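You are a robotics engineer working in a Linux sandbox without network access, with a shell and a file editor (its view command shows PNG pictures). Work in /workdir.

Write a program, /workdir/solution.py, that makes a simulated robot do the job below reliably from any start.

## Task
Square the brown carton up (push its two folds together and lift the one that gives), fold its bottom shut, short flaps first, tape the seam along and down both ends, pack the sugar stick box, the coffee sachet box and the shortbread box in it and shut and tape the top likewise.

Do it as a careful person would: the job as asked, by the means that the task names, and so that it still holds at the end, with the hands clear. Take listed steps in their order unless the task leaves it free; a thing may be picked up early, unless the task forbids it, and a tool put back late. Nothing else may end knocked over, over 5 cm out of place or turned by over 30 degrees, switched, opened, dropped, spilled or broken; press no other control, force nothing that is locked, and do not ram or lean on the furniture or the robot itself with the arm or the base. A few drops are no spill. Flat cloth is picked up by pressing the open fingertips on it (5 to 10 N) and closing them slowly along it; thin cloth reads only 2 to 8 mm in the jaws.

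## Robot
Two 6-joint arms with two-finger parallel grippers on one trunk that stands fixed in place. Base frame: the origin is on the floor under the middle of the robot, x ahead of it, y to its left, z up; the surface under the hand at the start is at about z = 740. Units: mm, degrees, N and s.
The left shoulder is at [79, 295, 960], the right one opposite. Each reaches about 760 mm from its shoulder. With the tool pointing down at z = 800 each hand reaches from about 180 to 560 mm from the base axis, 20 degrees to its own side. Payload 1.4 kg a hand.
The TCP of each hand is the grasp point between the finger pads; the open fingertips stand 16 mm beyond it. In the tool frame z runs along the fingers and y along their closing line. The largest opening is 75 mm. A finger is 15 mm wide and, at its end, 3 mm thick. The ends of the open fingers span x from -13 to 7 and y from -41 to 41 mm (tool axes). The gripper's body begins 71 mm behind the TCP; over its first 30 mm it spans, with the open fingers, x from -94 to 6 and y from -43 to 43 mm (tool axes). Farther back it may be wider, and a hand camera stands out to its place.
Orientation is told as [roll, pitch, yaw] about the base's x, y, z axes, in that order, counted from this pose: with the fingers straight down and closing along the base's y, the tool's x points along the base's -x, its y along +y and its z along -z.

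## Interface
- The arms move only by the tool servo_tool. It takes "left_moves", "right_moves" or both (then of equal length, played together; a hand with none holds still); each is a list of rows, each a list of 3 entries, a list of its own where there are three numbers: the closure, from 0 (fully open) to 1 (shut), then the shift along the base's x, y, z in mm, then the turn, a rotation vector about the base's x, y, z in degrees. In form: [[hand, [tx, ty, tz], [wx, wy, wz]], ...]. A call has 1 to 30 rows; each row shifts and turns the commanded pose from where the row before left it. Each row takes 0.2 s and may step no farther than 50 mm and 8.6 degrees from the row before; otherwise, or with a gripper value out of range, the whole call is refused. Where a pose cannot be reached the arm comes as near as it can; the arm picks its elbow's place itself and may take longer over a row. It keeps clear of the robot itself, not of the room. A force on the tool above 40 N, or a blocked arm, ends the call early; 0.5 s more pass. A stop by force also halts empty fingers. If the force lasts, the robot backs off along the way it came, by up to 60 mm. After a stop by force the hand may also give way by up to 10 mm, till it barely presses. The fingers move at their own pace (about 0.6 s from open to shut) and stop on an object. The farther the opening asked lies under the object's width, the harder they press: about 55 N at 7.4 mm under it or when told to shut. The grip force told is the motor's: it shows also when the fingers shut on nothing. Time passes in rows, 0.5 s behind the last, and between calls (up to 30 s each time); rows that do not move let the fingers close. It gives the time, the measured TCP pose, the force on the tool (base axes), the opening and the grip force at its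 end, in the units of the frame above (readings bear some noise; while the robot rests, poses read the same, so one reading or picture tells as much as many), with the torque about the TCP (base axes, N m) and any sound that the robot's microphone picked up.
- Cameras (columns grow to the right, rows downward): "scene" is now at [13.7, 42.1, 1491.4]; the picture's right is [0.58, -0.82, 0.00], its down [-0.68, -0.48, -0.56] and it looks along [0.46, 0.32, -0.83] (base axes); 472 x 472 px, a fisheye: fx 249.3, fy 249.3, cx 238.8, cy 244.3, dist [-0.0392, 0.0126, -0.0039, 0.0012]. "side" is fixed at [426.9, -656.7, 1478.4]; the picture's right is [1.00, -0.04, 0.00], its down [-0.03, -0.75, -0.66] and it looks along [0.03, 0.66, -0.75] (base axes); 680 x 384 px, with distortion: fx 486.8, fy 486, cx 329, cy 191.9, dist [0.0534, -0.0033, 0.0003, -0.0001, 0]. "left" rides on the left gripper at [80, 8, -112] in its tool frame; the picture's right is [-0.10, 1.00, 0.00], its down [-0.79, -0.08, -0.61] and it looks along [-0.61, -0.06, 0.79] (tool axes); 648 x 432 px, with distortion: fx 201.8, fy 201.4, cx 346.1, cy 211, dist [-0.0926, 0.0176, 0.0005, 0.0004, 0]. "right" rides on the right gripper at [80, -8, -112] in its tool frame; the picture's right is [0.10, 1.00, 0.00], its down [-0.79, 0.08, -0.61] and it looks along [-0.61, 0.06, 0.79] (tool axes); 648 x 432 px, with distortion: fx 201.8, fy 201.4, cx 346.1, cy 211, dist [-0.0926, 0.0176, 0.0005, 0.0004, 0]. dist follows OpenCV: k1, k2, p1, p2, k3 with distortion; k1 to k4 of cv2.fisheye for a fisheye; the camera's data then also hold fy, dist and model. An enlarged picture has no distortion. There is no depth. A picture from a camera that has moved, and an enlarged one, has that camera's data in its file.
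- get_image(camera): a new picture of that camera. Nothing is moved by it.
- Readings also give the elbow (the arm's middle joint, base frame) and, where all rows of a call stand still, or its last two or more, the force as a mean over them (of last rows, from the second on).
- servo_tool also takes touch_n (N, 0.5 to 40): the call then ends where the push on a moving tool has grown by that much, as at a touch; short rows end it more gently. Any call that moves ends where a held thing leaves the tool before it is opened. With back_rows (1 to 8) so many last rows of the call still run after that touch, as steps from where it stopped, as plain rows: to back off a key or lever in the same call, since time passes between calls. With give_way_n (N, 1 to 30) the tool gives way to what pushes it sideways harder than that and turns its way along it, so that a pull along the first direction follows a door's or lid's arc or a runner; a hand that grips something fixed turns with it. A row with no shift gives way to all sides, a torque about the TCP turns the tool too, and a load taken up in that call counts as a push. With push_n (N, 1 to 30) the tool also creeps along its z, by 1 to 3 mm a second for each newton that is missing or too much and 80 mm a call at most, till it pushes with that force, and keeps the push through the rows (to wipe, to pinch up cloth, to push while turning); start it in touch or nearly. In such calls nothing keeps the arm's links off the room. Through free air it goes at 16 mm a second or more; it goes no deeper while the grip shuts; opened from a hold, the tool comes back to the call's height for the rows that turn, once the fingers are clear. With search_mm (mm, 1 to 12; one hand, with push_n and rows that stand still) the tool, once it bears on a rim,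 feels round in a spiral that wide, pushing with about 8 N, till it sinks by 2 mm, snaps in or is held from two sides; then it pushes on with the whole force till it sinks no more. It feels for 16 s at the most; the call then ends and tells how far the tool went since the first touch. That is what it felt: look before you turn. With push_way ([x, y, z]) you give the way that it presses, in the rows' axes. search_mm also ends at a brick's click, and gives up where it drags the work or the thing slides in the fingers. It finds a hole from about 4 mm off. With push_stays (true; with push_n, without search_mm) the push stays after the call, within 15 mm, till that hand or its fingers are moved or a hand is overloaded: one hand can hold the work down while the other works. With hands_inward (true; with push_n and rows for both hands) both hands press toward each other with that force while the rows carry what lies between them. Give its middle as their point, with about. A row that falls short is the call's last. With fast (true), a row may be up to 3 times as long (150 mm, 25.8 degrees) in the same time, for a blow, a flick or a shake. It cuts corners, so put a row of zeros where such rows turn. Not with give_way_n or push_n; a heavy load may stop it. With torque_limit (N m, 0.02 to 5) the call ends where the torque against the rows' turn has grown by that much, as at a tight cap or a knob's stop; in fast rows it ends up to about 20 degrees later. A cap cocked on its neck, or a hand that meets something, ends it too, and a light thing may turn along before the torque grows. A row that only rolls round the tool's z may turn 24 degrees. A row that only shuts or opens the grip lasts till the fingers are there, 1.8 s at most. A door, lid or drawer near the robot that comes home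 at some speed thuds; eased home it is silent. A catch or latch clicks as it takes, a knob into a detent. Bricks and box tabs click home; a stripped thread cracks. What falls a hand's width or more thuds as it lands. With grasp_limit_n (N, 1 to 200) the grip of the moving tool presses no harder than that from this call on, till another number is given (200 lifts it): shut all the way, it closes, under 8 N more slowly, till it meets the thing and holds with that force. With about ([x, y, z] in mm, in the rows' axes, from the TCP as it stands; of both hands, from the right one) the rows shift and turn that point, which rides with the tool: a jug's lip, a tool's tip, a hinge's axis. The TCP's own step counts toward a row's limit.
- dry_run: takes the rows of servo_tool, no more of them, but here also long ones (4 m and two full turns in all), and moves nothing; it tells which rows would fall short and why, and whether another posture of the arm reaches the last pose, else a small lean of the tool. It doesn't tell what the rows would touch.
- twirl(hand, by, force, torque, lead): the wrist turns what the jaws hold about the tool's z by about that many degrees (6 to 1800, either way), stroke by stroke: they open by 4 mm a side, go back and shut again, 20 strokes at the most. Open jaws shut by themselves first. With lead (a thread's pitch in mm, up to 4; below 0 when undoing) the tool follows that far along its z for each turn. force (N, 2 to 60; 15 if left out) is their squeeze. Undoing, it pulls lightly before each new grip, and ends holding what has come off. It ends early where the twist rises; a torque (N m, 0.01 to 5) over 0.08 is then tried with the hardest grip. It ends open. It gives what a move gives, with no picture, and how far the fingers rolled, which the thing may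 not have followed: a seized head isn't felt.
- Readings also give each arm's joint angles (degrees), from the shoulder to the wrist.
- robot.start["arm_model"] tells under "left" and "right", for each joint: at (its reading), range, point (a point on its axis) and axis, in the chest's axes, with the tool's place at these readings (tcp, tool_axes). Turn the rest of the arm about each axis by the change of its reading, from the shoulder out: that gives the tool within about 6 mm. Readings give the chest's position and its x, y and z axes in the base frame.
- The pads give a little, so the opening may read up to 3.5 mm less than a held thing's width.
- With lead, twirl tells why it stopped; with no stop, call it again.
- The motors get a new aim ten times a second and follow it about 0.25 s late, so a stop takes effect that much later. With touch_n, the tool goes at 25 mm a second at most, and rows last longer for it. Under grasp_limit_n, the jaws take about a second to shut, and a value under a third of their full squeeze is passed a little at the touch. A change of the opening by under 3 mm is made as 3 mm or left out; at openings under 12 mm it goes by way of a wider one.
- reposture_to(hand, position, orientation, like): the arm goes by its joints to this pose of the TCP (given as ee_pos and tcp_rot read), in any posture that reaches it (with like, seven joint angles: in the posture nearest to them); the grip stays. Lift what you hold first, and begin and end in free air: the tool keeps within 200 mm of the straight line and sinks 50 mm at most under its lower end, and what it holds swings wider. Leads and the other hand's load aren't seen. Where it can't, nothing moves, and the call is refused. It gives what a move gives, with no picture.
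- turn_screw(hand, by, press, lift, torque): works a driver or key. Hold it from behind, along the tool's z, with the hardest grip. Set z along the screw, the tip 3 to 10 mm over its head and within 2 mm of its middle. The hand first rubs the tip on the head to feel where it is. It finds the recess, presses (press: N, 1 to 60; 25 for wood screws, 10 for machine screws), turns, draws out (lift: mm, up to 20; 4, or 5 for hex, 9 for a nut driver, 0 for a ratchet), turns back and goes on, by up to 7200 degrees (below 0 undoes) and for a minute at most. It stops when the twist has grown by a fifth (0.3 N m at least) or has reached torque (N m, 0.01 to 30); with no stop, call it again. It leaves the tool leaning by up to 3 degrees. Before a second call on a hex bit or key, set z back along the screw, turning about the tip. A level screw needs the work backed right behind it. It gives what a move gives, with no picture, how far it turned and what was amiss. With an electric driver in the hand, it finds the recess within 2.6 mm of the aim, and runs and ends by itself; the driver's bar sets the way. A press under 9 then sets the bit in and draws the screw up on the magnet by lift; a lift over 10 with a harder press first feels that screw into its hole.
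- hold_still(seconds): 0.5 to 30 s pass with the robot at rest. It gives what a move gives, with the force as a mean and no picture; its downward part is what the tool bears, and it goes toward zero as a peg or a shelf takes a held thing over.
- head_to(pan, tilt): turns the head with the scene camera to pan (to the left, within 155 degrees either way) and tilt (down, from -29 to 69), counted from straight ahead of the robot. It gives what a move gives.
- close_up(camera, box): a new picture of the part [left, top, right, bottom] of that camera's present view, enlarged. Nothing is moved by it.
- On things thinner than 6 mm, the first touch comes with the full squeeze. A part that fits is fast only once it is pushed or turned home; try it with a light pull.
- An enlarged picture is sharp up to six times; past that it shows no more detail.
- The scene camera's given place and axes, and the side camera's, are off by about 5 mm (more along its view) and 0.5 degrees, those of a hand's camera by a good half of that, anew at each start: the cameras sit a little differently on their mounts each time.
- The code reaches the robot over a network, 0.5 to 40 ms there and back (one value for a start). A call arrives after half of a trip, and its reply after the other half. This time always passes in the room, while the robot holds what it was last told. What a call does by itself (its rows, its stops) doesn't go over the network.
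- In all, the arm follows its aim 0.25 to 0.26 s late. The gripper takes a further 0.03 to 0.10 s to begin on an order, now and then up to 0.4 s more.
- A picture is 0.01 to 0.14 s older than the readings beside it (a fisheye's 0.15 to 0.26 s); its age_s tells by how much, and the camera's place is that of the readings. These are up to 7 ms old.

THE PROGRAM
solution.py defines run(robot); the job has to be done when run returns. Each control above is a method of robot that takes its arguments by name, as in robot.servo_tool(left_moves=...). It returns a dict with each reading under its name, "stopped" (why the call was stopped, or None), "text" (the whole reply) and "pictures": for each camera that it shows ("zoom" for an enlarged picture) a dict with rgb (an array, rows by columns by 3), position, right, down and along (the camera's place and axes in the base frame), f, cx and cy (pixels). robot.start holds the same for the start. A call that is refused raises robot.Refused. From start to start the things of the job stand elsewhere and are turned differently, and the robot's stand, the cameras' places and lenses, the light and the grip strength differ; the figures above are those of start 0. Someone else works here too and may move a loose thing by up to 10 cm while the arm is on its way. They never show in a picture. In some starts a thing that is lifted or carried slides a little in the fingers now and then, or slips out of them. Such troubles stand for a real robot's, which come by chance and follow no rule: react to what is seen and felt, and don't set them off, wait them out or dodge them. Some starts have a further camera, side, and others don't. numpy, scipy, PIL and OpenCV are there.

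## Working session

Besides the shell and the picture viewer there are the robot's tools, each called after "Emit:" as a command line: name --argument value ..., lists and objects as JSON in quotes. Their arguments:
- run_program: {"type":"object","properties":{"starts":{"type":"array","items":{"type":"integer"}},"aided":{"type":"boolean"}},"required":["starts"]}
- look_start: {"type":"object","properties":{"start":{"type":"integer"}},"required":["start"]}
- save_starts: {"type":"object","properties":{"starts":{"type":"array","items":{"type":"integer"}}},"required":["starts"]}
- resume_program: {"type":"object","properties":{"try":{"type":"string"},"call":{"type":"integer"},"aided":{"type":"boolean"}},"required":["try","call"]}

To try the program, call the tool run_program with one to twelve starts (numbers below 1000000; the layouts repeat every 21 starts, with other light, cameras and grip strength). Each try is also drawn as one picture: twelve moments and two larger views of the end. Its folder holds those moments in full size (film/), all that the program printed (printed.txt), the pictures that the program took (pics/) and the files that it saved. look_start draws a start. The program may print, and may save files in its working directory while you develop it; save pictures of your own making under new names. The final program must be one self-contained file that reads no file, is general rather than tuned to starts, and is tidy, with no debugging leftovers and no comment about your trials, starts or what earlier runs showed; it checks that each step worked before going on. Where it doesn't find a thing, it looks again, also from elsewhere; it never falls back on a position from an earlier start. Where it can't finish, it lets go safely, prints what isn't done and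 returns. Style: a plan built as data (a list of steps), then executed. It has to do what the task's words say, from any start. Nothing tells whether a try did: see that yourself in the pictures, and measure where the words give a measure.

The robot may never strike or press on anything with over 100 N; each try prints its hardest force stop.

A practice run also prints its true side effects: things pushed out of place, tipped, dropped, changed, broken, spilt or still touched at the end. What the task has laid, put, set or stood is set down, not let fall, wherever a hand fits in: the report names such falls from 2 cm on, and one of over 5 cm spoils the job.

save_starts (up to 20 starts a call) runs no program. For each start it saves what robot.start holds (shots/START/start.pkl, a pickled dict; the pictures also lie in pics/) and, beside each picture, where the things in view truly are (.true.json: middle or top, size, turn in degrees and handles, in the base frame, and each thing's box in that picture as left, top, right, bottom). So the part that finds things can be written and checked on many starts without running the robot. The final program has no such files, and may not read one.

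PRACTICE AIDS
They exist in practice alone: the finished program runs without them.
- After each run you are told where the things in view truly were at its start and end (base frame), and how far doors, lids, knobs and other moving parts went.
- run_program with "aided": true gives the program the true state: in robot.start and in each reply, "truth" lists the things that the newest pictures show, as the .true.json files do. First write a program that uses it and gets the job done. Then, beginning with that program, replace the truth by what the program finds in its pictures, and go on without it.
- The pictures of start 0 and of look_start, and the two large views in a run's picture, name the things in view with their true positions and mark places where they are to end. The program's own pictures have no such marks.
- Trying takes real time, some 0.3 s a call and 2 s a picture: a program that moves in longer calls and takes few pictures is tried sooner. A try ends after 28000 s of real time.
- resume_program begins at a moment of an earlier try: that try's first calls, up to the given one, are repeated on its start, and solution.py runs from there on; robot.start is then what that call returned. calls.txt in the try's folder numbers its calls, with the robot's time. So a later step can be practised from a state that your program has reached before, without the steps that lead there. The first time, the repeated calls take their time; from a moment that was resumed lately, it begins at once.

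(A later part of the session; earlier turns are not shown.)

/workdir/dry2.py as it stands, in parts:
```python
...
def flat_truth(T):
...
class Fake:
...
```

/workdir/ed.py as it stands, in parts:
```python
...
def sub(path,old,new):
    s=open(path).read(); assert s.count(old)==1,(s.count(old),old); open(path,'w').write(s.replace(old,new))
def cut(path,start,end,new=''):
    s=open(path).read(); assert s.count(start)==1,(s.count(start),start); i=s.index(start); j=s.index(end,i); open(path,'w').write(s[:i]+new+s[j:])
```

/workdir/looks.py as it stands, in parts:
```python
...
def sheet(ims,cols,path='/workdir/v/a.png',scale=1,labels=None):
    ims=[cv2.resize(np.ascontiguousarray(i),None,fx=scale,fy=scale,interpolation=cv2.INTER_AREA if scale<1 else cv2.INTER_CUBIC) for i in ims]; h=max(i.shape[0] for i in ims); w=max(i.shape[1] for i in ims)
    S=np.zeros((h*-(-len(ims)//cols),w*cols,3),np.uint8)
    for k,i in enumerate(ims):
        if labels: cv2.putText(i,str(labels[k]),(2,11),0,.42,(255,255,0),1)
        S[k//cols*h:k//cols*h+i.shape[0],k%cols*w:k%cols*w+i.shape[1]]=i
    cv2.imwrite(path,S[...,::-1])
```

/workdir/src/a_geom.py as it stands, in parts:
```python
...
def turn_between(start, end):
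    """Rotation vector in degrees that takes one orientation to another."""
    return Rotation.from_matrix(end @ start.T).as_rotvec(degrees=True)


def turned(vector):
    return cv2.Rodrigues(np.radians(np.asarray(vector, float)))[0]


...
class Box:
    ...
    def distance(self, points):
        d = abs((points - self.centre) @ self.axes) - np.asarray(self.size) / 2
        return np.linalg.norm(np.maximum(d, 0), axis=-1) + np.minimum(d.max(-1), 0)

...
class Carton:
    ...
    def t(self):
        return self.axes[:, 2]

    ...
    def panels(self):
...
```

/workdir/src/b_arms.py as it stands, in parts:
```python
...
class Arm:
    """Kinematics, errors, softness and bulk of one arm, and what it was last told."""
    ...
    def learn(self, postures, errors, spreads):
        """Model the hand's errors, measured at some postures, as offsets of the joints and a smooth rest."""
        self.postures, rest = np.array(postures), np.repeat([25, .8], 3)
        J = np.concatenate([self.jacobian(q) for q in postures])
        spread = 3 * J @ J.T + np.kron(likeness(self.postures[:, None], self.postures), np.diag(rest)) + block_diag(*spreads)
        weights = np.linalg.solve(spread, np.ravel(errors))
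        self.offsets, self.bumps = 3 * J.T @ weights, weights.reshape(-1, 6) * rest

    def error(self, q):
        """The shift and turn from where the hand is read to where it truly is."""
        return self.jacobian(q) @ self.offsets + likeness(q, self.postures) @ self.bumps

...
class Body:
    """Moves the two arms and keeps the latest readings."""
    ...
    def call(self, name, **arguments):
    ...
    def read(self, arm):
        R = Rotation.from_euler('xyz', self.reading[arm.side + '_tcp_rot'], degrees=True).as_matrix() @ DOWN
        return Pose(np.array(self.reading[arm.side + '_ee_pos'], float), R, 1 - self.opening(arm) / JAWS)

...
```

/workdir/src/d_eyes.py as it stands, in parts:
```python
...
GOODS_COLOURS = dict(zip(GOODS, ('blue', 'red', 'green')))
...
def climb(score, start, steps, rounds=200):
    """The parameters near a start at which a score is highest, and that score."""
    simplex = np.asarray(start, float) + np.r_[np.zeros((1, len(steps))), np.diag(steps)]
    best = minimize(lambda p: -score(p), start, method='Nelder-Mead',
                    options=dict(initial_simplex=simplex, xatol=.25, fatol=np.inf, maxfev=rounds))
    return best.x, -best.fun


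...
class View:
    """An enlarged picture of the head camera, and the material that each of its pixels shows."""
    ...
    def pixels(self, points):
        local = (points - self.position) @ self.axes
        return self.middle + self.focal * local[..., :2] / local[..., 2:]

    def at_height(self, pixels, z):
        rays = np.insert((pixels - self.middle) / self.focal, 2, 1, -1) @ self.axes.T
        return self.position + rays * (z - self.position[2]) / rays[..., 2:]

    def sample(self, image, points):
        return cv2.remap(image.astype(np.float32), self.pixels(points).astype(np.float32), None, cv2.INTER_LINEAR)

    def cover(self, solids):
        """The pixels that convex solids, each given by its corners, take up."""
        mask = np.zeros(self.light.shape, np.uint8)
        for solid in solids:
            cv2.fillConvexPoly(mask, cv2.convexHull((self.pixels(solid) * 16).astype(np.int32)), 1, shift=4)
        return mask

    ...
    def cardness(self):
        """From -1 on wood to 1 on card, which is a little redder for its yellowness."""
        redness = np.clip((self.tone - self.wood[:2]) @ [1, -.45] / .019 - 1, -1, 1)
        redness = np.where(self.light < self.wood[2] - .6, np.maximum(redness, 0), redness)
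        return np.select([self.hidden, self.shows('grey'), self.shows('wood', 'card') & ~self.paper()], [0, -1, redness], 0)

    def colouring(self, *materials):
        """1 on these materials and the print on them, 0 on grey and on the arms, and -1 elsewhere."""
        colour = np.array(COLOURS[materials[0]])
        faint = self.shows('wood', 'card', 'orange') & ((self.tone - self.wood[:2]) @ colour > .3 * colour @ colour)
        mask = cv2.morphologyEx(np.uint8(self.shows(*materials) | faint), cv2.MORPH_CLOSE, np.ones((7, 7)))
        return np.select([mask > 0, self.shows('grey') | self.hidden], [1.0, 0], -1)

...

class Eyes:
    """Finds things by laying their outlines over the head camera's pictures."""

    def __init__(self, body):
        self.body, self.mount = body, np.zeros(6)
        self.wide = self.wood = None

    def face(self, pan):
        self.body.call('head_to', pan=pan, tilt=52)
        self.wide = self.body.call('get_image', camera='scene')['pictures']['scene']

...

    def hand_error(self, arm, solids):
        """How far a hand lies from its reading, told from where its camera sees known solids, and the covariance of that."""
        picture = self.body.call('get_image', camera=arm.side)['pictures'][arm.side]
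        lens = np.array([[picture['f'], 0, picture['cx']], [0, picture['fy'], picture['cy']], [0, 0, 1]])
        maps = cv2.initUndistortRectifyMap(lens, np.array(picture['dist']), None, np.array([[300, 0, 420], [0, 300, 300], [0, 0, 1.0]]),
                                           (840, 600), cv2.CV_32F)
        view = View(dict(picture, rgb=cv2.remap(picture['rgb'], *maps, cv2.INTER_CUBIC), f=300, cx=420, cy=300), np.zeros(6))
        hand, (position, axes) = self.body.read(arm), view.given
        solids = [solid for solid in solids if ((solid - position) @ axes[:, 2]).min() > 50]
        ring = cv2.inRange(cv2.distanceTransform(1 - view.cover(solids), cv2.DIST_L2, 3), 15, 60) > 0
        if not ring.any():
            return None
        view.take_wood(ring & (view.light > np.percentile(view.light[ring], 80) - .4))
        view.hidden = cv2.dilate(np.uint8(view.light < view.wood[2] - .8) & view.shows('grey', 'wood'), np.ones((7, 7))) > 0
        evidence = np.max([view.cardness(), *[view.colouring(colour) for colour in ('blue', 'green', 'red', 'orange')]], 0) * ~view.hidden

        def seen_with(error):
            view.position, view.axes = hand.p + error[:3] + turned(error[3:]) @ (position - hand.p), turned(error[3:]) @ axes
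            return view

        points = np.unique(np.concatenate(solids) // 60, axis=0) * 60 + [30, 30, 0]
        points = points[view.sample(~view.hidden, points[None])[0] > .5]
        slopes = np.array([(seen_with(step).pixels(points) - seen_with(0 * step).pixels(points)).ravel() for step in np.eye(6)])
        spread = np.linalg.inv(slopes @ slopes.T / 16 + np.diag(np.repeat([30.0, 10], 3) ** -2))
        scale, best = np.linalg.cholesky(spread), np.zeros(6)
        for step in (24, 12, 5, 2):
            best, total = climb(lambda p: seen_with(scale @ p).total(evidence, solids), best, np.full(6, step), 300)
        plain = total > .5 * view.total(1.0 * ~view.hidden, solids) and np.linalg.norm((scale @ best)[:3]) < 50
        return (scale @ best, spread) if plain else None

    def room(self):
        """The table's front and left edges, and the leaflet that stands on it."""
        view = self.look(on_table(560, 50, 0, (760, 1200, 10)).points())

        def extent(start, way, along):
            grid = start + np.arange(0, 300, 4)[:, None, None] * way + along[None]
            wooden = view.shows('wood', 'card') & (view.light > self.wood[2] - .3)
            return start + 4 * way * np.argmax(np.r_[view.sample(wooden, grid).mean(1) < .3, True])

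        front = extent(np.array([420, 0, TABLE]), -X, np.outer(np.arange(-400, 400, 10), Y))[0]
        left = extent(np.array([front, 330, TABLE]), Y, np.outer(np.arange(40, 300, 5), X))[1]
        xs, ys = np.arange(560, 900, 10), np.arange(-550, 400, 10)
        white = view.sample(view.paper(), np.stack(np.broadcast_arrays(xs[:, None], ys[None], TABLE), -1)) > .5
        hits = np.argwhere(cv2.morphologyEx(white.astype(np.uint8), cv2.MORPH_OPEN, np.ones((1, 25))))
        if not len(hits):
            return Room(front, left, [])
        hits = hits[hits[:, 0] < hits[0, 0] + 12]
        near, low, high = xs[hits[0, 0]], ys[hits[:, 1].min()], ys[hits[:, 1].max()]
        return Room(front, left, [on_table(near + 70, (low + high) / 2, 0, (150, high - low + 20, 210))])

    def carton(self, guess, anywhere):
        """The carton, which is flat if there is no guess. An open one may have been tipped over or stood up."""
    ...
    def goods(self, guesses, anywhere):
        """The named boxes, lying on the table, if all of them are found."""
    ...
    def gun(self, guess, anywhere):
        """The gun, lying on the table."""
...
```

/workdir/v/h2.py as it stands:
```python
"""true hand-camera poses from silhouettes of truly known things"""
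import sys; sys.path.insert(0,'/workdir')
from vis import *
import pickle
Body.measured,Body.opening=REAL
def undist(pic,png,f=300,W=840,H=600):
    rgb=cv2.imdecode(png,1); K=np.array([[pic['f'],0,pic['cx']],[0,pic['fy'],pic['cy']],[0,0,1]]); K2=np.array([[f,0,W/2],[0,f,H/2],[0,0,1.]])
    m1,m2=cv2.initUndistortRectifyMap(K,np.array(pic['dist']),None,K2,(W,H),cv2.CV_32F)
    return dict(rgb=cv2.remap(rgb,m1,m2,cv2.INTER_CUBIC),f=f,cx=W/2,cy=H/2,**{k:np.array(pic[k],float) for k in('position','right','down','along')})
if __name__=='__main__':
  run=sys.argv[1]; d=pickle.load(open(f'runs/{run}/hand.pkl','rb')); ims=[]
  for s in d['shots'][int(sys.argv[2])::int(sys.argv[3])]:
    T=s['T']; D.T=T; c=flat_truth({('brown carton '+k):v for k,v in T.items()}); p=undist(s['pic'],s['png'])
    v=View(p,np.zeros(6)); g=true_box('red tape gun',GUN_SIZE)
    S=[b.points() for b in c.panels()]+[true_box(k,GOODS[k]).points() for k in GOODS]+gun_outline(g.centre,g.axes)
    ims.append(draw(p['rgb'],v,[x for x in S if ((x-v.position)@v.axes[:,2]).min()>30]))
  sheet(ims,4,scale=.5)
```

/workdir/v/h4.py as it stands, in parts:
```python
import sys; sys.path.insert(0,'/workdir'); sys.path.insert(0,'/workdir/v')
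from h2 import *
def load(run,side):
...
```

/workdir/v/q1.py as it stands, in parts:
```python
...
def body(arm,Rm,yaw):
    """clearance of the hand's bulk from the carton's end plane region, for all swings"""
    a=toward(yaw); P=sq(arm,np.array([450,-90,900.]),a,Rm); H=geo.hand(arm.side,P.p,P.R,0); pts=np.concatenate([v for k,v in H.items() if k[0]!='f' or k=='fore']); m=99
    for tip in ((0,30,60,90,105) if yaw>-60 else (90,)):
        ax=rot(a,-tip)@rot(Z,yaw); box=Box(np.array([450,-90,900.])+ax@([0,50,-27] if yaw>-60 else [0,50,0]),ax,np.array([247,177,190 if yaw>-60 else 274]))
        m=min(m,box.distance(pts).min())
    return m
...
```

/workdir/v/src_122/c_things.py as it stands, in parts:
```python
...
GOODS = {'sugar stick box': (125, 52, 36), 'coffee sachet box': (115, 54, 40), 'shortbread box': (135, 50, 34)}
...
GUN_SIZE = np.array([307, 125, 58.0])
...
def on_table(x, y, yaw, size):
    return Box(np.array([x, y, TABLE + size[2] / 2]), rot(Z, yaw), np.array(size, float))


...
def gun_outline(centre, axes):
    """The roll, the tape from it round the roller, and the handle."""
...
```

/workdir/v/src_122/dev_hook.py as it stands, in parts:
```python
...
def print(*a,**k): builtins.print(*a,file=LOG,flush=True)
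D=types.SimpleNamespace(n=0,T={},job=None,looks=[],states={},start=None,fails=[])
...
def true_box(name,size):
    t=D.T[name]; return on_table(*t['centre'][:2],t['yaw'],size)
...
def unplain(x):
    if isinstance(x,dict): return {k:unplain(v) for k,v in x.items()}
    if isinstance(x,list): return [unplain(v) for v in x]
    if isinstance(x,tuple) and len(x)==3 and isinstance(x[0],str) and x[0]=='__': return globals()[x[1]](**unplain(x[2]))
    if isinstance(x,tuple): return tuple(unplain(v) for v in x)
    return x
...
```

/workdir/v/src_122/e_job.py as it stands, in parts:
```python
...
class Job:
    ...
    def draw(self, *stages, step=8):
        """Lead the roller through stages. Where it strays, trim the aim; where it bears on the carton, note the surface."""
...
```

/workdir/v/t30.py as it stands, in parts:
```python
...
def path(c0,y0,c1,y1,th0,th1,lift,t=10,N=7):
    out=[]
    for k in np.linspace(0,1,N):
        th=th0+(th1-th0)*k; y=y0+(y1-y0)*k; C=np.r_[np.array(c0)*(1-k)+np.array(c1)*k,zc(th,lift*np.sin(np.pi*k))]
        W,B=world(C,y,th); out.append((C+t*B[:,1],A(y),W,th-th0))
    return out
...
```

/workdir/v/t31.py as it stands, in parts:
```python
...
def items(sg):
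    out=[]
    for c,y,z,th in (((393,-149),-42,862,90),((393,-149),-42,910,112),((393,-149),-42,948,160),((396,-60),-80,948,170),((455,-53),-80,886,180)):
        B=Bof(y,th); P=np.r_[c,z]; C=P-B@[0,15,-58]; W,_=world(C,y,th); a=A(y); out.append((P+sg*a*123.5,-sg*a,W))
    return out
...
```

```bash
cd /workdir; cat ed.py; cat > v/ed6.py <<'EOF'
import sys; sys.path.insert(0,'/workdir')
from ed import *
cut(E,"    def hand_error(self, arm, solids):","    def room(self):",'''    def hand_view(self, arm):
        """What a hand's camera sees, free of distortion."""
        picture = self.body.call('get_image', camera=arm.side)['pictures'][arm.side]
        lens = np.array([[picture['f'], 0, picture['cx']], [0, picture['fy'], picture['cy']], [0, 0, 1]])
        maps = cv2.initUndistortRectifyMap(lens, np.array(picture['dist']), None, np.array([[300, 0, 420], [0, 300, 300], [0, 0, 1.0]]),
                                           (840, 600), cv2.CV_32F)
        return View(dict(picture, rgb=cv2.remap(picture['rgb'], *maps, cv2.INTER_CUBIC), f=300, cx=420, cy=300), np.zeros(6))

    @staticmethod
    def hand_errors(views, hands, carton, goods, gun):
        """For each view of a hand's camera, what it shows of the hand's error, given where the things lie."""
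        patch = [on_table(480, 0, 0, (260, 700, 0)).points(12)[::12]]
        wood = np.median(np.concatenate([np.dstack([view.tone, view.light])[view.cover(view.ahead(patch[0][:, None])) > 0] for view in views]), 0)
        fingers = cv2.dilate(np.uint8(np.percentile([view.light for view in views], 75, 0) < wood[2] - .7), np.ones((7, 7))) > 0
        for view, hand in zip(views, hands):
            view.wood, view.hidden = wood, fingers
            things = [(view.cardness(), [panel.points() for panel in carton.panels()]),
                      (view.colouring('red', 'orange'), gun_outline(gun.centre, gun.axes)),
                      *[(view.colouring(GOODS_COLOURS[name]), [box.points()]) for name, box in goods.items()]]
            yield view.error_of(hand, [(evidence * ~fingers, view.ahead(solids)) for evidence, solids in things])

''')
sub(E,"    def at_height(self, pixels, z):",'''    def ahead(self, solids):
        return [solid for solid in solids if ((solid - self.position) @ self.axes[:, 2]).min() > 50]

    def at_height(self, pixels, z):''')
sub(E,'''

class Eyes:''','''
    def error_of(self, hand, things):
        """The error of the hand with this camera that lays the things' solids best over their evidence, and its covariance."""
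        position, axes = self.given

        def seen_with(error):
            self.position, self.axes = hand.p + error[:3] + turned(error[3:]) @ (position - hand.p), turned(error[3:]) @ axes
            return self

        def score(error):
            return sum(seen_with(error).total(evidence, solids) for evidence, solids in things if solids)

        solids = [solid for _, solids in things for solid in solids]
        points = np.unique(np.concatenate(solids) // 60, axis=0) * 60 + [30, 30, 0]
        points = points[self.sample(~self.hidden, points[None])[0] > .5]
        slopes = np.array([(seen_with(step).pixels(points) - seen_with(0 * step).pixels(points)).ravel() for step in np.eye(6)])
        spread = np.linalg.inv(slopes @ slopes.T / 16 + np.diag(np.repeat([30.0, 10], 3) ** -2))
        scale, best = np.linalg.cholesky(spread), np.zeros(6)
        for step in (24, 12, 5, 2):
            best, total = climb(lambda p: score(scale @ p), best, np.full(6, step), 300)
        plain = total > .5 * self.total(1.0 * ~self.hidden, solids) and np.linalg.norm((scale @ best)[:3]) < 50
        return (scale @ best, spread) if plain else None


class Eyes:''')
EOF
python3 v/ed6.py
cat > v/h9.py <<'EOF'
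import sys; sys.path.insert(0,'/workdir'); sys.path.insert(0,'/workdir/v')
from h4 import *
import os
ims=[]
_eo=View.error_of
def eo(s,hand,things): D.v=s; D.things=things; return _eo(s,hand,things)
View.error_of=eo
for run in sys.argv[1:]:
    d=pickle.load(open(f'runs/{run}/hand.pkl','rb')); c,G,g=[unplain(d[k]) for k in('carton','goods','gun')]
    T={}
    for s in d['shots']: T.update(s['T'])
    D.T=T; tc=flat_truth({('brown carton '+k):v for k,v in T.items()}); tG={k:true_box(k,GOODS[k]) for k in GOODS}; tg=true_box('red tape gun',GUN_SIZE)
    if os.environ.get('TRUE'): c,G,g=tc,tG,tg
    for side in ('left','right'):
        A,R=load(run,side); out=[]; t0=time.time(); V=[]; H=[]
        for s in [s for s in d['shots'] if s['side']==side]:
            b=Body(Fake()); b.reading=s['reading']; b.call=lambda *a,**k:{'pictures':{side:dict({k:np.array(v) if isinstance(v,list) else v for k,v in s['pic'].items()},rgb=cv2.imdecode(s['png'],1))}}
            V.append(RealEyes(b).hand_view(A)); H.append(b.read(A))
        for e,r in zip(RealEyes.hand_errors(V,H,c,G,g),R):
            if e is None: print('none'); continue
            out.append(np.r_[e[0]-np.r_[r['t'].p-r['m'].p,turn_between(r['m'].R,r['t'].R)],np.sqrt(np.trace(e[1][:3,:3]))])
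            ev=np.dstack([D.things[0][0],np.max([t[0] for t in D.things[2:]],0),D.things[1][0]])
            ims.append((np.linalg.norm(out[-1][:3]),draw(np.clip(128+127*ev,0,255).astype(np.uint8),D.v,[x for t in D.things for x in t[1]],(255,255,255))))
        out=np.array(out); print(run,side,'diff mean',out.mean(0),'sd',out.std(0),'max',np.linalg.norm(out[:,:3],axis=1).max().round(1),'%.1fs'%((time.time()-t0)/16))
ims.sort(key=lambda x:-x[0]); sheet([i[1] for i in ims[:6]],3,scale=.5,labels=[round(i[0]) for i in ims[:6]])
EOF
TRUE=1 python3 v/h9.py 125_start12 125_start11 125_start10
```

```text
G,B,T,E,J,R=['/workdir/src/'+p+'.py' for p in ('a_geom','b_arms','c_things','d_eyes','e_job','f_run')]
def sub(path,old,new):
    s=open(path).read(); assert s.count(old)==1,(s.count(old),old); open(path,'w').write(s.replace(old,new))
def cut(path,start,end,new=''):
    s=open(path).read(); assert s.count(start)==1,(s.count(start),start); i=s.index(start); j=s.index(end,i); open(path,'w').write(s[:i]+new+s[j:])
none
none
none
none
none
none
none
none
none
none
none
none
none
none
none
noneTraceback (most recent call last):
  File "/workdir/v/h9.py", line 24, in <module>
    out=np.array(out); print(run,side,'diff mean',out.mean(0),'sd',out.std(0),'max',np.linalg.norm(out[:,:3],axis=1).max().round(1),'%.1fs'%((time.time()-t0)/16))
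                                                                                                   ~~~^^^^^^
IndexError: too many indices for array: array is 1-dimensional, but 2 were indexed
```

```bash
cd /workdir; sed -i 's/            if e is None: print(.none.); continue/            if e is None: print("none",D.v.wood,D.v.hidden.mean()); e=(np.zeros(6),np.eye(6))/' v/h9.py; TRUE=1 python3 v/h9.py 125_start12 | tail -8
```

```text
none [0.2 0.3 4.7] 0.07859325396825396
none [0.2 0.3 4.7] 0.07859325396825396
none [0.2 0.3 4.7] 0.07859325396825396
none [0.2 0.3 4.7] 0.07859325396825396
none [0.2 0.3 4.7] 0.07859325396825396
none [0.2 0.3 4.7] 0.07859325396825396
none [0.2 0.3 4.7] 0.07859325396825396
125_start12 right diff mean [ 6.1  0.6 -1.2  1.2 -3.  -4.   1.7] sd [2.8 3.8 6.  1.7 1.6 0.6 0. ] max 14.9 0.8s
```

View /workdir/v/a.png

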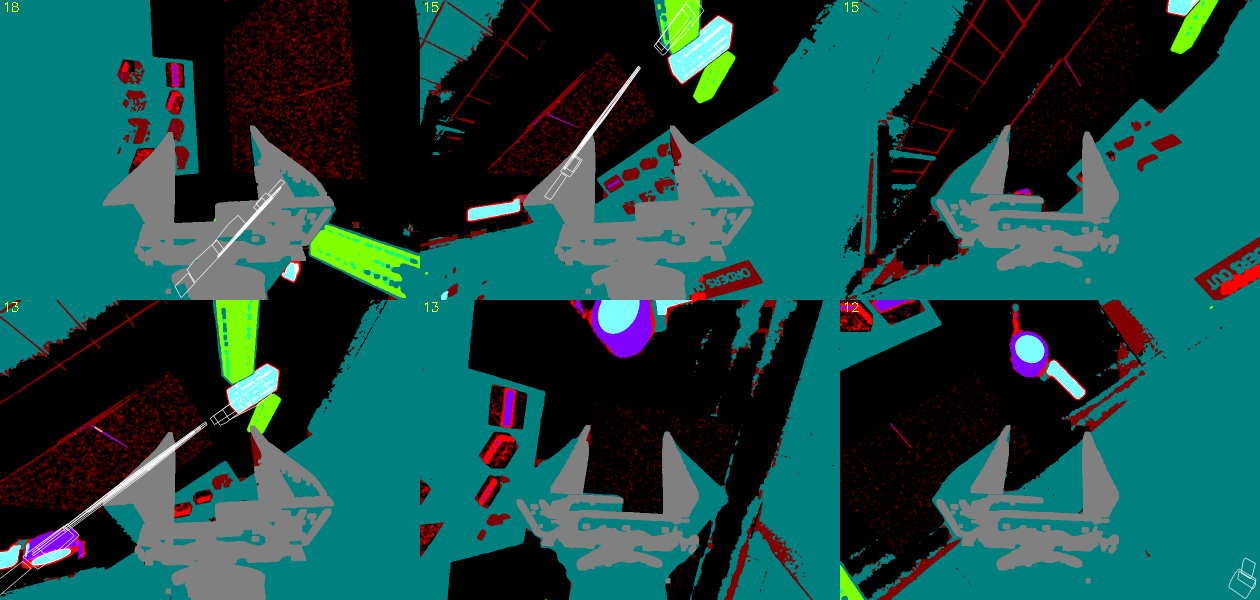

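```bash
cd /workdir; cat > v/ed7.py <<'EOF'
import sys; sys.path.insert(0,'/workdir')
from ed import *
cut(E,"        patch = [on_table(480, 0, 0","        fingers = cv2",'''        spots = on_table(480, 0, 0, (260, 800, 0)).points(16)
        spots = spots[np.min([box.distance(spots) for box in [gun, *goods.values(), *carton.panels()]], 0) > 30, None]
        wood = np.median(np.concatenate([np.dstack([view.tone, view.light])[view.cover(view.ahead(spots)) > 0] for view in views]), 0)
''')
EOF
python3 v/ed7.py; TRUE=1 python3 v/h9.py 125_start12 125_start11 125_start10 | tail -18
```

```text
125_start12 left diff mean [-1.2  0.4 -1.4 -0.1 -0.5 -0.   4.9] sd [3.3 2.6 2.2 0.4 0.8 0.2 1.8] max 9.7 1.1s
125_start12 right diff mean [ 4.  -0.8  2.4  0.6  0.9 -0.   5.9] sd [10.9  6.8  7.3  1.9  2.8  0.8  2.7] max 51.8 0.9s
125_start11 left diff mean [ 6.2  3.4  0.6 -0.7  1.8 -0.6  5.5] sd [5.6 5.1 4.  0.9 1.6 0.8 1.5] max 26.3 1.0s
125_start11 right diff mean [-2.3  2.6 -0.4 -0.3 -0.2 -0.2  4.8] sd [3.  5.5 2.1 0.6 0.8 0.3 1.7] max 23.0 0.8s
125_start10 left diff mean [ 0.5  1.3  0.9 -0.1  0.2 -0.1  5.4] sd [5.3 2.  3.  0.4 1.2 0.3 1.9] max 13.3 0.9s
125_start10 right diff mean [-0.5  0.2  0.9  0.1  0.3  0.2  5.6] sd [3.3 4.8 3.1 0.9 0.9 0.3 2. ] max 14.9 0.9s
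```

View /workdir/v/a.png

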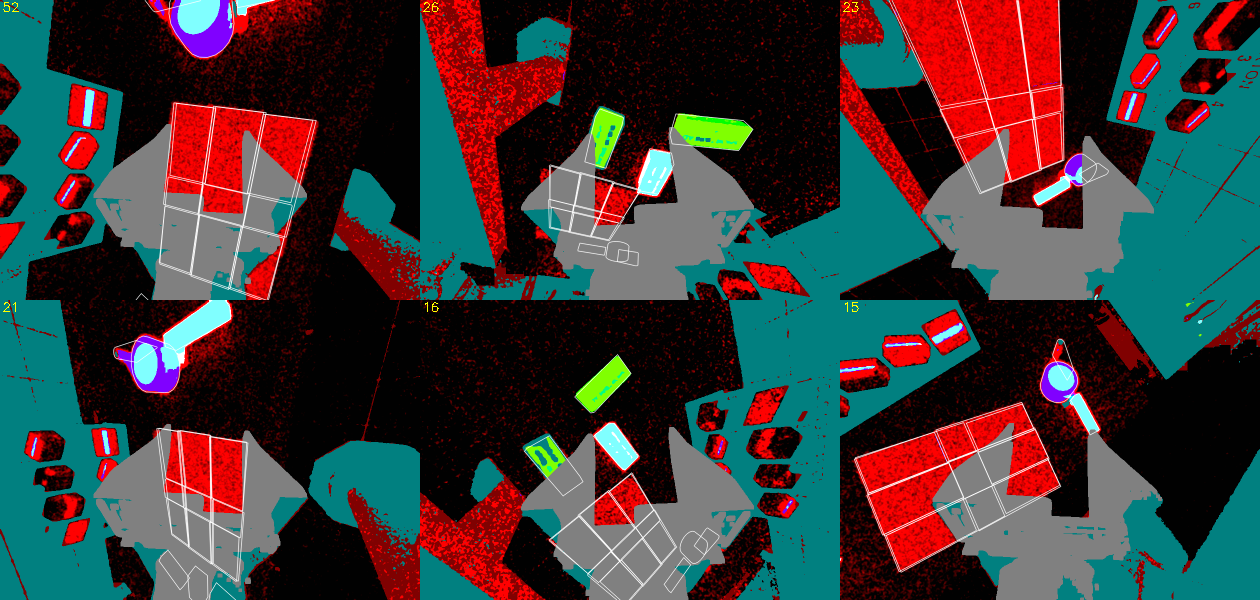

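```bash
cd /workdir; cat > v/ed8.py <<'EOF'
import sys; sys.path.insert(0,'/workdir')
from ed import *
cut(E,"    def error_of(self, hand, things):","\n\nclass Eyes:",'''    def error_of(self, hand, things):
        """The error of the hand with this camera that lays the things' solids best over their evidence, and its covariance."""
        position, axes = self.given

        def misfit(error, grain):
            self.position, self.axes = hand.p + error[:3] + turned(error[3:]) @ (position - hand.p), turned(error[3:]) @ axes
            wrong = [np.where(self.cover(solids), against, missed) for against, missed, solids in terms]
            return np.ravel([cv2.GaussianBlur(cv2.resize(part, None, None, 1 / grain, 1 / grain, cv2.INTER_AREA), (0, 0), 1) for part in wrong])

        terms = [(np.float32(np.maximum(-evidence, 0)), np.float32(np.minimum(-evidence, 0)), solids) for evidence, solids in things]
        error, steps, prior = np.zeros(6), np.repeat([2, .5], 3), np.diag(np.repeat([20.0, 5], 3) ** -2)
        for grain in np.repeat([24, 12, 6, 3], 3):
            wrong, weight = misfit(error, grain), grain ** 2 / WEIGHT
            slopes = np.array([(misfit(error + step, grain) - wrong) / step.sum() for step in np.diag(steps)])
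            spread = np.linalg.inv(weight * slopes @ slopes.T + prior)
            error = error - spread @ (weight * slopes @ wrong + prior @ error)
        misfit(error, grain)
        total = sum(self.total(evidence, solids) for evidence, solids in things)
        return (error, spread) if total > .5 * self.total(1.0 * ~self.hidden, [solid for _, solids in things for solid in solids]) else None
WEIGHT=30
''')
EOF
python3 v/ed8.py; TRUE=1 python3 v/h9.py 125_start12 125_start11 125_start10 | tail -18
```

```text
125_start12 left diff mean [-2.5 -0.7 -1.3  0.  -0.7  0.1  3.9] sd [2.3 4.  2.4 0.6 0.6 0.2 1.4] max 14.6 0.6s
125_start12 right diff mean [ 2.1  0.6  1.7  0.4  0.6 -0.2  5.2] sd [17.2  7.4  8.4  2.2  4.3  0.8  2.1] max 74.2 0.5s
125_start11 left diff mean [ 2.6  3.1  3.  -0.5  1.  -0.6  3.4] sd [4.7 5.9 3.4 1.1 1.4 0.9 1. ] max 26.5 0.5s
125_start11 right diff mean [-4.2  1.5 -1.6 -0.3 -0.9 -0.   4.1] sd [2.8 2.9 2.7 0.3 0.8 0.3 1.5] max 11.8 0.5s
125_start10 left diff mean [-2.9  1.5  0.1 -0.2 -0.5 -0.   4. ] sd [4.4 2.5 3.4 0.5 0.9 0.4 1.9] max 15.6 0.6s
125_start10 right diff mean [-2.   0.7  0.9 -0.2 -0.1  0.2  3.9] sd [6.  5.3 3.9 1.2 1.6 0.2 1.2] max 18.0 0.6s
```

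View /workdir/v/a.png

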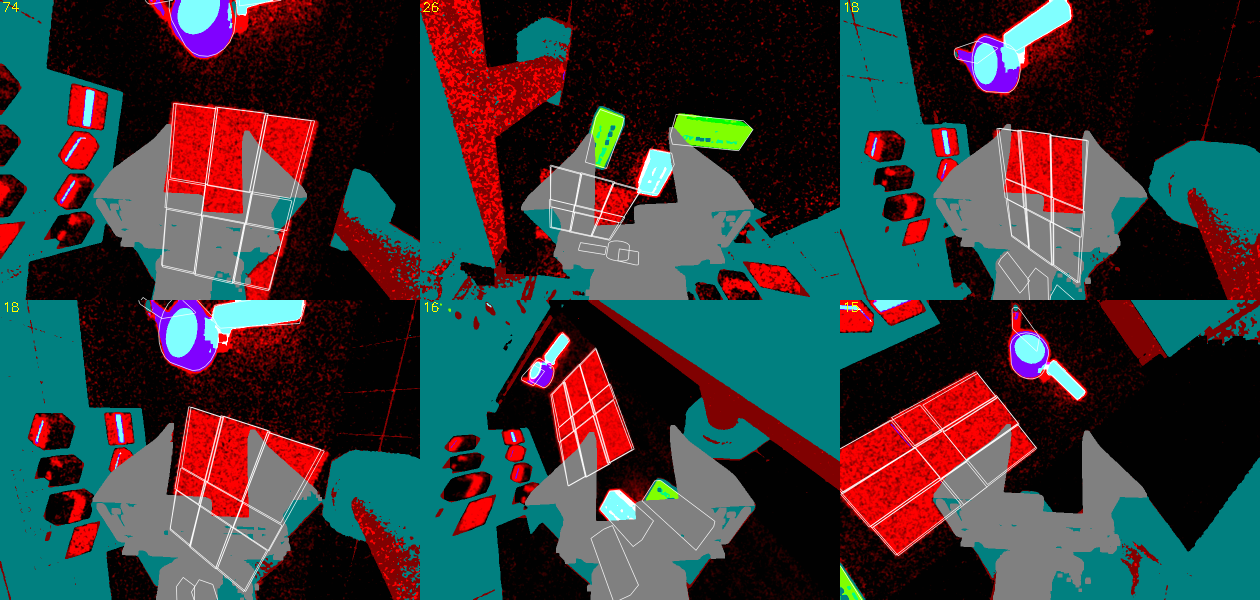

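```bash
cd /workdir; cat > v/ed9.py <<'EOF'
import sys; sys.path.insert(0,'/workdir')
from ed import *
cut(E,"    def error_of(self, hand, things):","\n\nclass Eyes:",'''    def error_of(self, hand, things):
        """The error of the hand with this camera that lays the things' solids best over their evidence, and its covariance."""
        position, axes = self.given

        def misfit(evidence, solids, error):
            self.position, self.axes = hand.p + error[:3] + turned(error[3:]) @ (position - hand.p), turned(error[3:]) @ axes
            wrong = np.where(self.cover(solids), np.maximum(-evidence, 0), np.minimum(-evidence, 0))
            return cv2.GaussianBlur(cv2.resize(wrong, None, None, 1 / grain, 1 / grain, cv2.INTER_AREA), (0, 0), 1).ravel() * grain / WEIGHT

        error, prior = np.zeros(6), np.diag(np.repeat([20.0, 5], 3) ** -2)
        for grain in np.repeat([24, 12, 6, 3], 3):
            certainty, pull = prior, prior @ error
            for evidence, solids in things:
                wrong, points = misfit(evidence, solids, error), np.concatenate(solids)
                slopes = np.array([(misfit(evidence, solids, error + step) - wrong) / step.sum() for step in np.diag(np.repeat([2, .5], 3))])
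                # a thing's own place is only known so well
                sway = np.r_[np.eye(3, 6), np.c_[np.cross(np.eye(3), hand.p - points.mean(0)), np.degrees(np.eye(3))] / points.std(0).max()]
                trust = np.linalg.inv(np.eye(6) + slopes @ slopes.T @ sway.T @ sway * SWAY ** 2)
                certainty, pull = certainty + trust @ slopes @ slopes.T, pull + trust @ slopes @ wrong
            error = error - np.linalg.solve(certainty, pull)
        total = sum(self.total(evidence, solids) for evidence, solids in things)
        area = self.total(1.0 * ~self.hidden, [solid for _, solids in things for solid in solids])
        return (error, np.linalg.inv(certainty)) if total > .5 * area else None
WEIGHT,SWAY=5,1.5
''')
sub(E,"[(evidence * ~fingers, view.ahead(solids)) for evidence, solids in things]","[(np.float32(evidence * ~fingers), solids) for evidence, solids in things if view.faces(solids)]")
cut(E,"    def ahead(self, solids):","    def at_height",'''    def faces(self, points):
        return ((np.vstack(points) - self.position) @ self.axes[:, 2]).min() > 50

''')
sub(E,"view.cover(view.ahead(spots))","view.cover(filter(view.faces, spots))")
EOF
python3 v/ed9.py
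cat > v/h9.py <<'EOF'
import sys; sys.path.insert(0,'/workdir'); sys.path.insert(0,'/workdir/v')
from h4 import *
import os
ims=[]
_eo=View.error_of
def eo(s,hand,things): D.v=s; D.things=things; return _eo(s,hand,things)
View.error_of=eo
_eo.__globals__.update({k:float(os.environ[k]) for k in('WEIGHT','SWAY') if k in os.environ})
def gp(side,Q,E,S,at):
    A=Arm(side); A.learn(Q,E,S); return np.array([A.error(q) for q in at])
def rms(x): return np.sqrt((x[:,:3]**2).sum(1).mean()).round(1)
for run in sys.argv[1:]:
    d=pickle.load(open(f'runs/{run}/hand.pkl','rb')); c,G,g=[unplain(d[k]) for k in('carton','goods','gun')]
    T={}
    for s in d['shots']: T.update(s['T'])
    D.T=T; tc=flat_truth({('brown carton '+k):v for k,v in T.items()}); tG={k:true_box(k,GOODS[k]) for k in GOODS}; tg=true_box('red tape gun',GUN_SIZE)
    if os.environ.get('TRUE'): c,G,g=tc,tG,tg
    for side in ('left','right'):
        A,R=load(run,side); out=[]; t0=time.time(); V=[]; H=[]; Q=[];E=[];S=[];RE=[]
        for s in [s for s in d['shots'] if s['side']==side]:
            b=Body(Fake()); b.reading=s['reading']; b.call=lambda *a,**k:{'pictures':{side:dict({k:np.array(v) if isinstance(v,list) else v for k,v in s['pic'].items()},rgb=cv2.imdecode(s['png'],1))}}
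            V.append(RealEyes(b).hand_view(A)); H.append(b.read(A))
        for e,r in zip(RealEyes.hand_errors(V,H,c,G,g),R):
            if e is None: print("none"); continue
            Q.append(r['q']); E.append(e[0]); S.append(e[1]); RE.append(np.r_[r['t'].p-r['m'].p,turn_between(r['m'].R,r['t'].R)])
            ev=np.dstack([D.things[0][0],np.max([t[0] for t in D.things[2:]+D.things[:0]+[(0*D.things[0][0],)]],0),D.things[1][0]])
            ims.append((np.linalg.norm((E[-1]-RE[-1])[:3]),draw(np.clip(128+127*ev,0,255).astype(np.uint8),D.v,[x for t in D.things for x in t[1]],(255,255,255))))
        Q,E,S,RE=map(np.array,(Q,E,S,RE)); all_=gp(side,Q,E,S,Q); ref=gp(side,Q,RE,S,Q)
        loo=np.array([gp(side,np.delete(Q,i,0),np.delete(E,i,0),np.delete(S,i,0),Q[i:i+1])[0] for i in range(len(Q))])
        print(run,side,'size',rms(all_),'| raw-h3',rms(E-RE),'max',np.linalg.norm((E-RE)[:,:3],axis=1).max().round(),'gp-gph3',rms(all_-ref),(all_-ref).mean(0)[:3],'| loo-raw',rms(loo-E),'loo-all',rms(loo-all_),'| halves',rms(gp(side,Q[::2],E[::2],S[::2],Q)-gp(side,Q[1::2],E[1::2],S[1::2],Q)),'sig',np.sqrt([np.trace(s[:3,:3]) for s in S]).mean().round(1),'%.1fs'%((time.time()-t0)/16))
ims.sort(key=lambda x:-x[0]); sheet([i[1] for i in ims[:6]],3,scale=.5,labels=[round(i[0]) for i in ims[:6]])
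EOF
(TRUE=1 python3 v/h9.py 125_start12 125_start11 125_start10 > v/o1.txt &  python3 v/h9.py 125_start12 125_start11 125_start10 > v/o2.txt; wait); cat v/o1.txt v/o2.txt
```

```text
125_start12 left size 9.3 | raw-h3 6.0 max 13.0 gp-gph3 3.2 [-1.3  1.3 -1. ] | loo-raw 6.2 loo-all 2.9 | halves 3.6 sig 5.2 1.0s
125_start12 right size 10.8 | raw-h3 19.0 max 65.0 gp-gph3 10.0 [1.8 1.1 2.9] | loo-raw 18.7 loo-all 7.1 | halves 12.3 sig 6.7 1.0s
125_start11 left size 23.0 | raw-h3 10.5 max 30.0 gp-gph3 6.0 [3.5 2.7 1.9] | loo-raw 10.2 loo-all 4.0 | halves 8.6 sig 4.9 1.0s
125_start11 right size 5.3 | raw-h3 6.4 max 11.0 gp-gph3 4.7 [-3.9  1.1 -1.1] | loo-raw 5.3 loo-all 2.0 | halves 2.9 sig 5.6 1.0s
125_start10 left size 5.0 | raw-h3 7.5 max 22.0 gp-gph3 4.3 [-0.   1.8  1.5] | loo-raw 6.7 loo-all 2.8 | halves 4.4 sig 5.3 1.0s
125_start10 right size 12.7 | raw-h3 9.8 max 18.0 gp-gph3 5.2 [-0.2  2.1  1.9] | loo-raw 11.2 loo-all 6.2 | halves 10.4 sig 5.5 1.0s
125_start12 left size 7.8 | raw-h3 6.6 max 13.0 gp-gph3 4.1 [ 2.3  2.1 -1.5] | loo-raw 6.5 loo-all 2.7 | halves 3.7 sig 5.4 1.1s
125_start12 right size 9.4 | raw-h3 16.3 max 57.0 gp-gph3 9.7 [3.7 0.3 1.9] | loo-raw 15.7 loo-all 6.6 | halves 11.7 sig 6.6 1.1s
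125_start11 left size 25.7 | raw-h3 12.7 max 33.0 gp-gph3 9.2 [6.2 5.6 1.6] | loo-raw 10.3 loo-all 4.1 | halves 8.5 sig 4.8 1.1s
125_start11 right size 6.8 | raw-h3 7.8 max 14.0 gp-gph3 5.3 [-2.3  3.6 -1.4] | loo-raw 6.6 loo-all 2.5 | halves 3.7 sig 5.5 1.0s
125_start10 left size 4.7 | raw-h3 6.6 max 18.0 gp-gph3 3.5 [2.  1.2 0. ] | loo-raw 6.5 loo-all 2.5 | halves 4.4 sig 5.3 1.0s
125_start10 right size 14.2 | raw-h3 10.0 max 23.0 gp-gph3 5.9 [1.2 2.3 0.2] | loo-raw 11.9 loo-all 7.2 | halves 11.5 sig 5.4 1.0s
```

```bash
cd /workdir; cat > v/h10.py <<'EOF'
exec(open('/workdir/v/h9.py').read().replace("ims.append((np.linalg.norm((E[-1]-RE[-1])[:3]),draw(np.clip(128+127*ev,0,255).astype(np.uint8),D.v,[x for t in D.things for x in t[1]],(255,255,255))))",
"""S_=[x for t in D.things for x in t[1]]; s=[s for s in d['shots'] if s['side']==side][len(Q)-1]; im=draw(undist(s['pic'],s['png'])['rgb'],D.v,S_,(255,255,255)); D.v.position,D.v.axes=r['tcam']; ims.append((np.linalg.norm((E[-1]-RE[-1])[:3]),draw(im,D.v,S_,(0,255,0))))""").replace("ims[:6]],3,scale=.5,labels=[round(i[0]) for i in ims[:6]]","ims[:4]],2,scale=.9,labels=[round(i[0]) for i in ims[:4]]"))
EOF
TRUE=1 python3 v/h10.py 125_start12 125_start11
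```

```text
125_start12 left size 9.3 | raw-h3 6.0 max 13.0 gp-gph3 3.2 [-1.3  1.3 -1. ] | loo-raw 6.2 loo-all 2.9 | halves 3.6 sig 5.2 0.7s
125_start12 right size 10.8 | raw-h3 19.0 max 65.0 gp-gph3 10.0 [1.8 1.1 2.9] | loo-raw 18.7 loo-all 7.1 | halves 12.3 sig 6.7 0.7s
125_start11 left size 23.0 | raw-h3 10.5 max 30.0 gp-gph3 6.0 [3.5 2.7 1.9] | loo-raw 10.2 loo-all 4.0 | halves 8.6 sig 4.9 0.8s
125_start11 right size 5.3 | raw-h3 6.4 max 11.0 gp-gph3 4.7 [-3.9  1.1 -1.1] | loo-raw 5.3 loo-all 2.0 | halves 2.9 sig 5.6 0.7s
```

View /workdir/v/a.png

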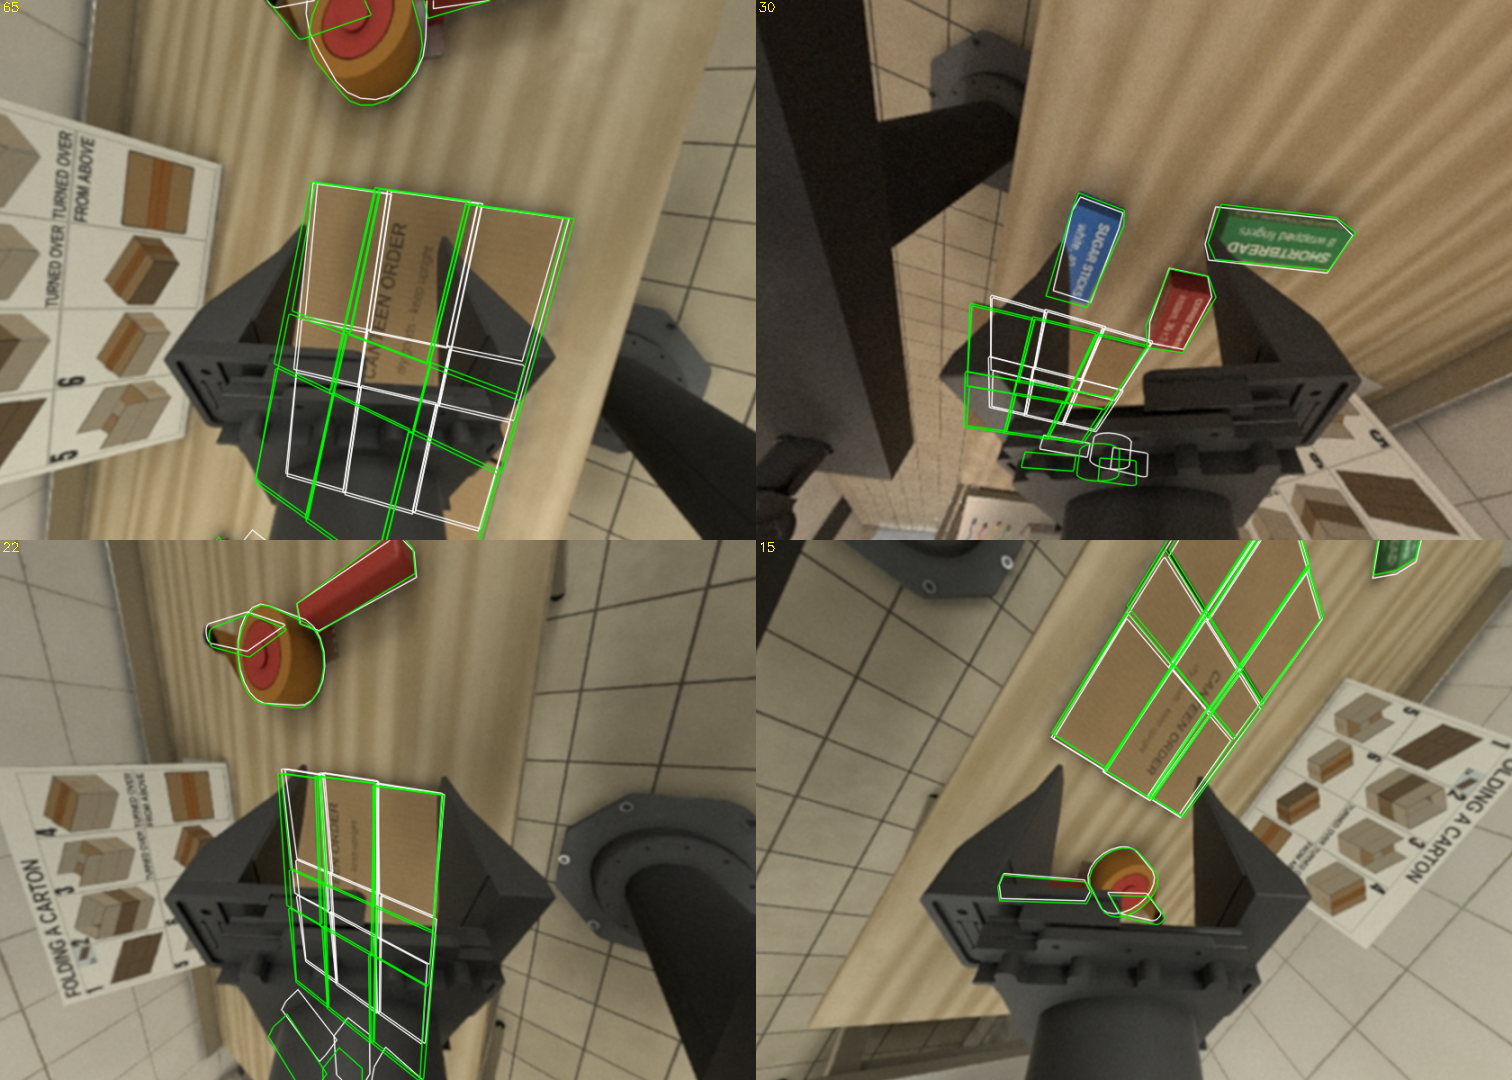

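```bash
cd /workdir; cat > v/ed10.py <<'EOF'
import sys; sys.path.insert(0,'/workdir')
from ed import *
cut(E,"    def error_of(self, hand, things):","\n\nclass Eyes:",'''    def error_of(self, hand, things):
        """The error of the hand with this camera that lays the things' solids best over their evidence, and its covariance."""
        position, axes = self.given

        def seen_with(error):
            self.position, self.axes = hand.p + error[:3] + turned(error[3:]) @ (position - hand.p), turned(error[3:]) @ axes
            return self

        error, prior = np.zeros(6), np.diag(np.repeat([20.0, 5], 3) ** -2)
        for blur in np.repeat([16, 8, 4, 2], 4):
            certainty, pull = prior, prior @ error
            for evidence, solids in things:
                corners, mask = np.concatenate(solids), seen_with(error).cover(solids)
                soft, seen, hidden = (cv2.GaussianBlur(np.float32(image), (0, 0), blur) for image in (mask, evidence, self.hidden))
                rim = (cv2.morphologyEx(mask, cv2.MORPH_GRADIENT, np.ones((3, 3))) > 0) & (hidden < .1)
                rim, pixels = np.nonzero(rim), np.argwhere(rim)[:, ::-1]
                points, rise = self.at_height(pixels, corners[:, 2].mean()), 2 * np.dstack(np.gradient(soft))[rim][:, ::-1]
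                wrong = (seen[rim] + 1 - 2 * soft[rim]) * blur / WEIGHT
                slopes = np.array([((seen_with(error + step).pixels(points) - pixels) * rise).sum(1) for step in np.eye(6)]) * blur / WEIGHT
                # a thing's own place is only known so well
                sway = np.r_[np.eye(3, 6), np.c_[np.cross(np.eye(3), hand.p - corners.mean(0)), np.degrees(np.eye(3))] / corners.std(0).max()]
                trust = np.linalg.inv(np.eye(6) + slopes @ slopes.T @ sway.T @ sway * SWAY ** 2)
                certainty, pull = certainty + trust @ slopes @ slopes.T, pull + trust @ slopes @ wrong
            error = error - np.linalg.solve(certainty, pull)
        total = sum(seen_with(error).total(evidence, solids) for evidence, solids in things)
        area = self.total(1.0 * ~self.hidden, [solid for _, solids in things for solid in solids])
        return (error, np.linalg.inv(certainty)) if total > .5 * area else None
WEIGHT,SWAY=10,1.5
''')
sub(E,"< wood[2] - .7), np.ones((7, 7))) > 0","< wood[2] - .45), np.ones((7, 7))) > 0")
EOF
python3 v/ed10.py
(TRUE=1 python3 v/h9.py 125_start12 125_start11 125_start10 > v/o1.txt &  TRUE=1 SWAY=.3 python3 v/h9.py 125_start12 125_start11 125_start10 > v/o2.txt; wait); cat v/o1.txt v/o2.txt
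```

```text
125_start12 left size 10.9 | raw-h3 5.8 max 12.0 gp-gph3 3.8 [-3.   1.  -1.1] | loo-raw 5.1 loo-all 3.0 | halves 4.7 sig 4.2 1.8s
125_start12 right size 9.8 | raw-h3 7.7 max 14.0 gp-gph3 4.0 [-0.7  1.1  0.6] | loo-raw 8.0 loo-all 3.6 | halves 5.3 sig 5.9 1.7s
none
125_start11 left size 24.5 | raw-h3 12.1 max 31.0 gp-gph3 7.1 [1.7 3.9 1. ] | loo-raw 12.1 loo-all 5.7 | halves 6.7 sig 4.2 1.7s
125_start11 right size 6.8 | raw-h3 9.8 max 25.0 gp-gph3 6.2 [-4.1  1.4 -0.2] | loo-raw 8.7 loo-all 4.2 | halves 4.7 sig 4.4 1.6s
125_start10 left size 6.0 | raw-h3 12.0 max 38.0 gp-gph3 4.9 [-3.2 -0.5  1.4] | loo-raw 12.4 loo-all 3.4 | halves 6.0 sig 4.6 1.8s
125_start10 right size 12.5 | raw-h3 7.9 max 18.0 gp-gph3 4.0 [-0.3  2.4  0.4] | loo-raw 8.0 loo-all 4.3 | halves 7.6 sig 4.9 1.7s
125_start12 left size 10.7 | raw-h3 7.0 max 15.0 gp-gph3 5.4 [-3.2  1.5 -3. ] | loo-raw 5.2 loo-all 3.7 | halves 5.1 sig 2.4 1.8s
125_start12 right size 9.5 | raw-h3 8.0 max 15.0 gp-gph3 4.2 [-0.6  0.7 -0.4] | loo-raw 7.3 loo-all 3.6 | halves 4.5 sig 3.7 1.7s
125_start11 left size 33.8 | raw-h3 16.9 max 50.0 gp-gph3 16.7 [ 0.8  8.9 -4.1] | loo-raw 15.8 loo-all 9.3 | halves 12.0 sig 2.5 1.8s
125_start11 right size 6.7 | raw-h3 8.2 max 20.0 gp-gph3 5.8 [-4.4  1.8 -1.2] | loo-raw 6.5 loo-all 2.8 | halves 4.2 sig 2.7 1.7s
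125_start10 left size 6.5 | raw-h3 6.5 max 14.0 gp-gph3 4.7 [-3.1  1.3 -1.7] | loo-raw 6.0 loo-all 3.3 | halves 4.7 sig 2.7 1.8s
125_start10 right size 14.5 | raw-h3 9.8 max 24.0 gp-gph3 5.7 [-2.   2.1  0.2] | loo-raw 9.7 loo-all 6.3 | halves 9.8 sig 2.8 1.7s
```

```bash
cd /workdir; TRUE=1 python3 v/h10.py 125_start10 125_start11 >/dev/null; cp v/a.png v/b.png; TRUE=1 python3 v/h9.py 125_start10 125_start11 >/dev/null
```

```text
(no output)
```

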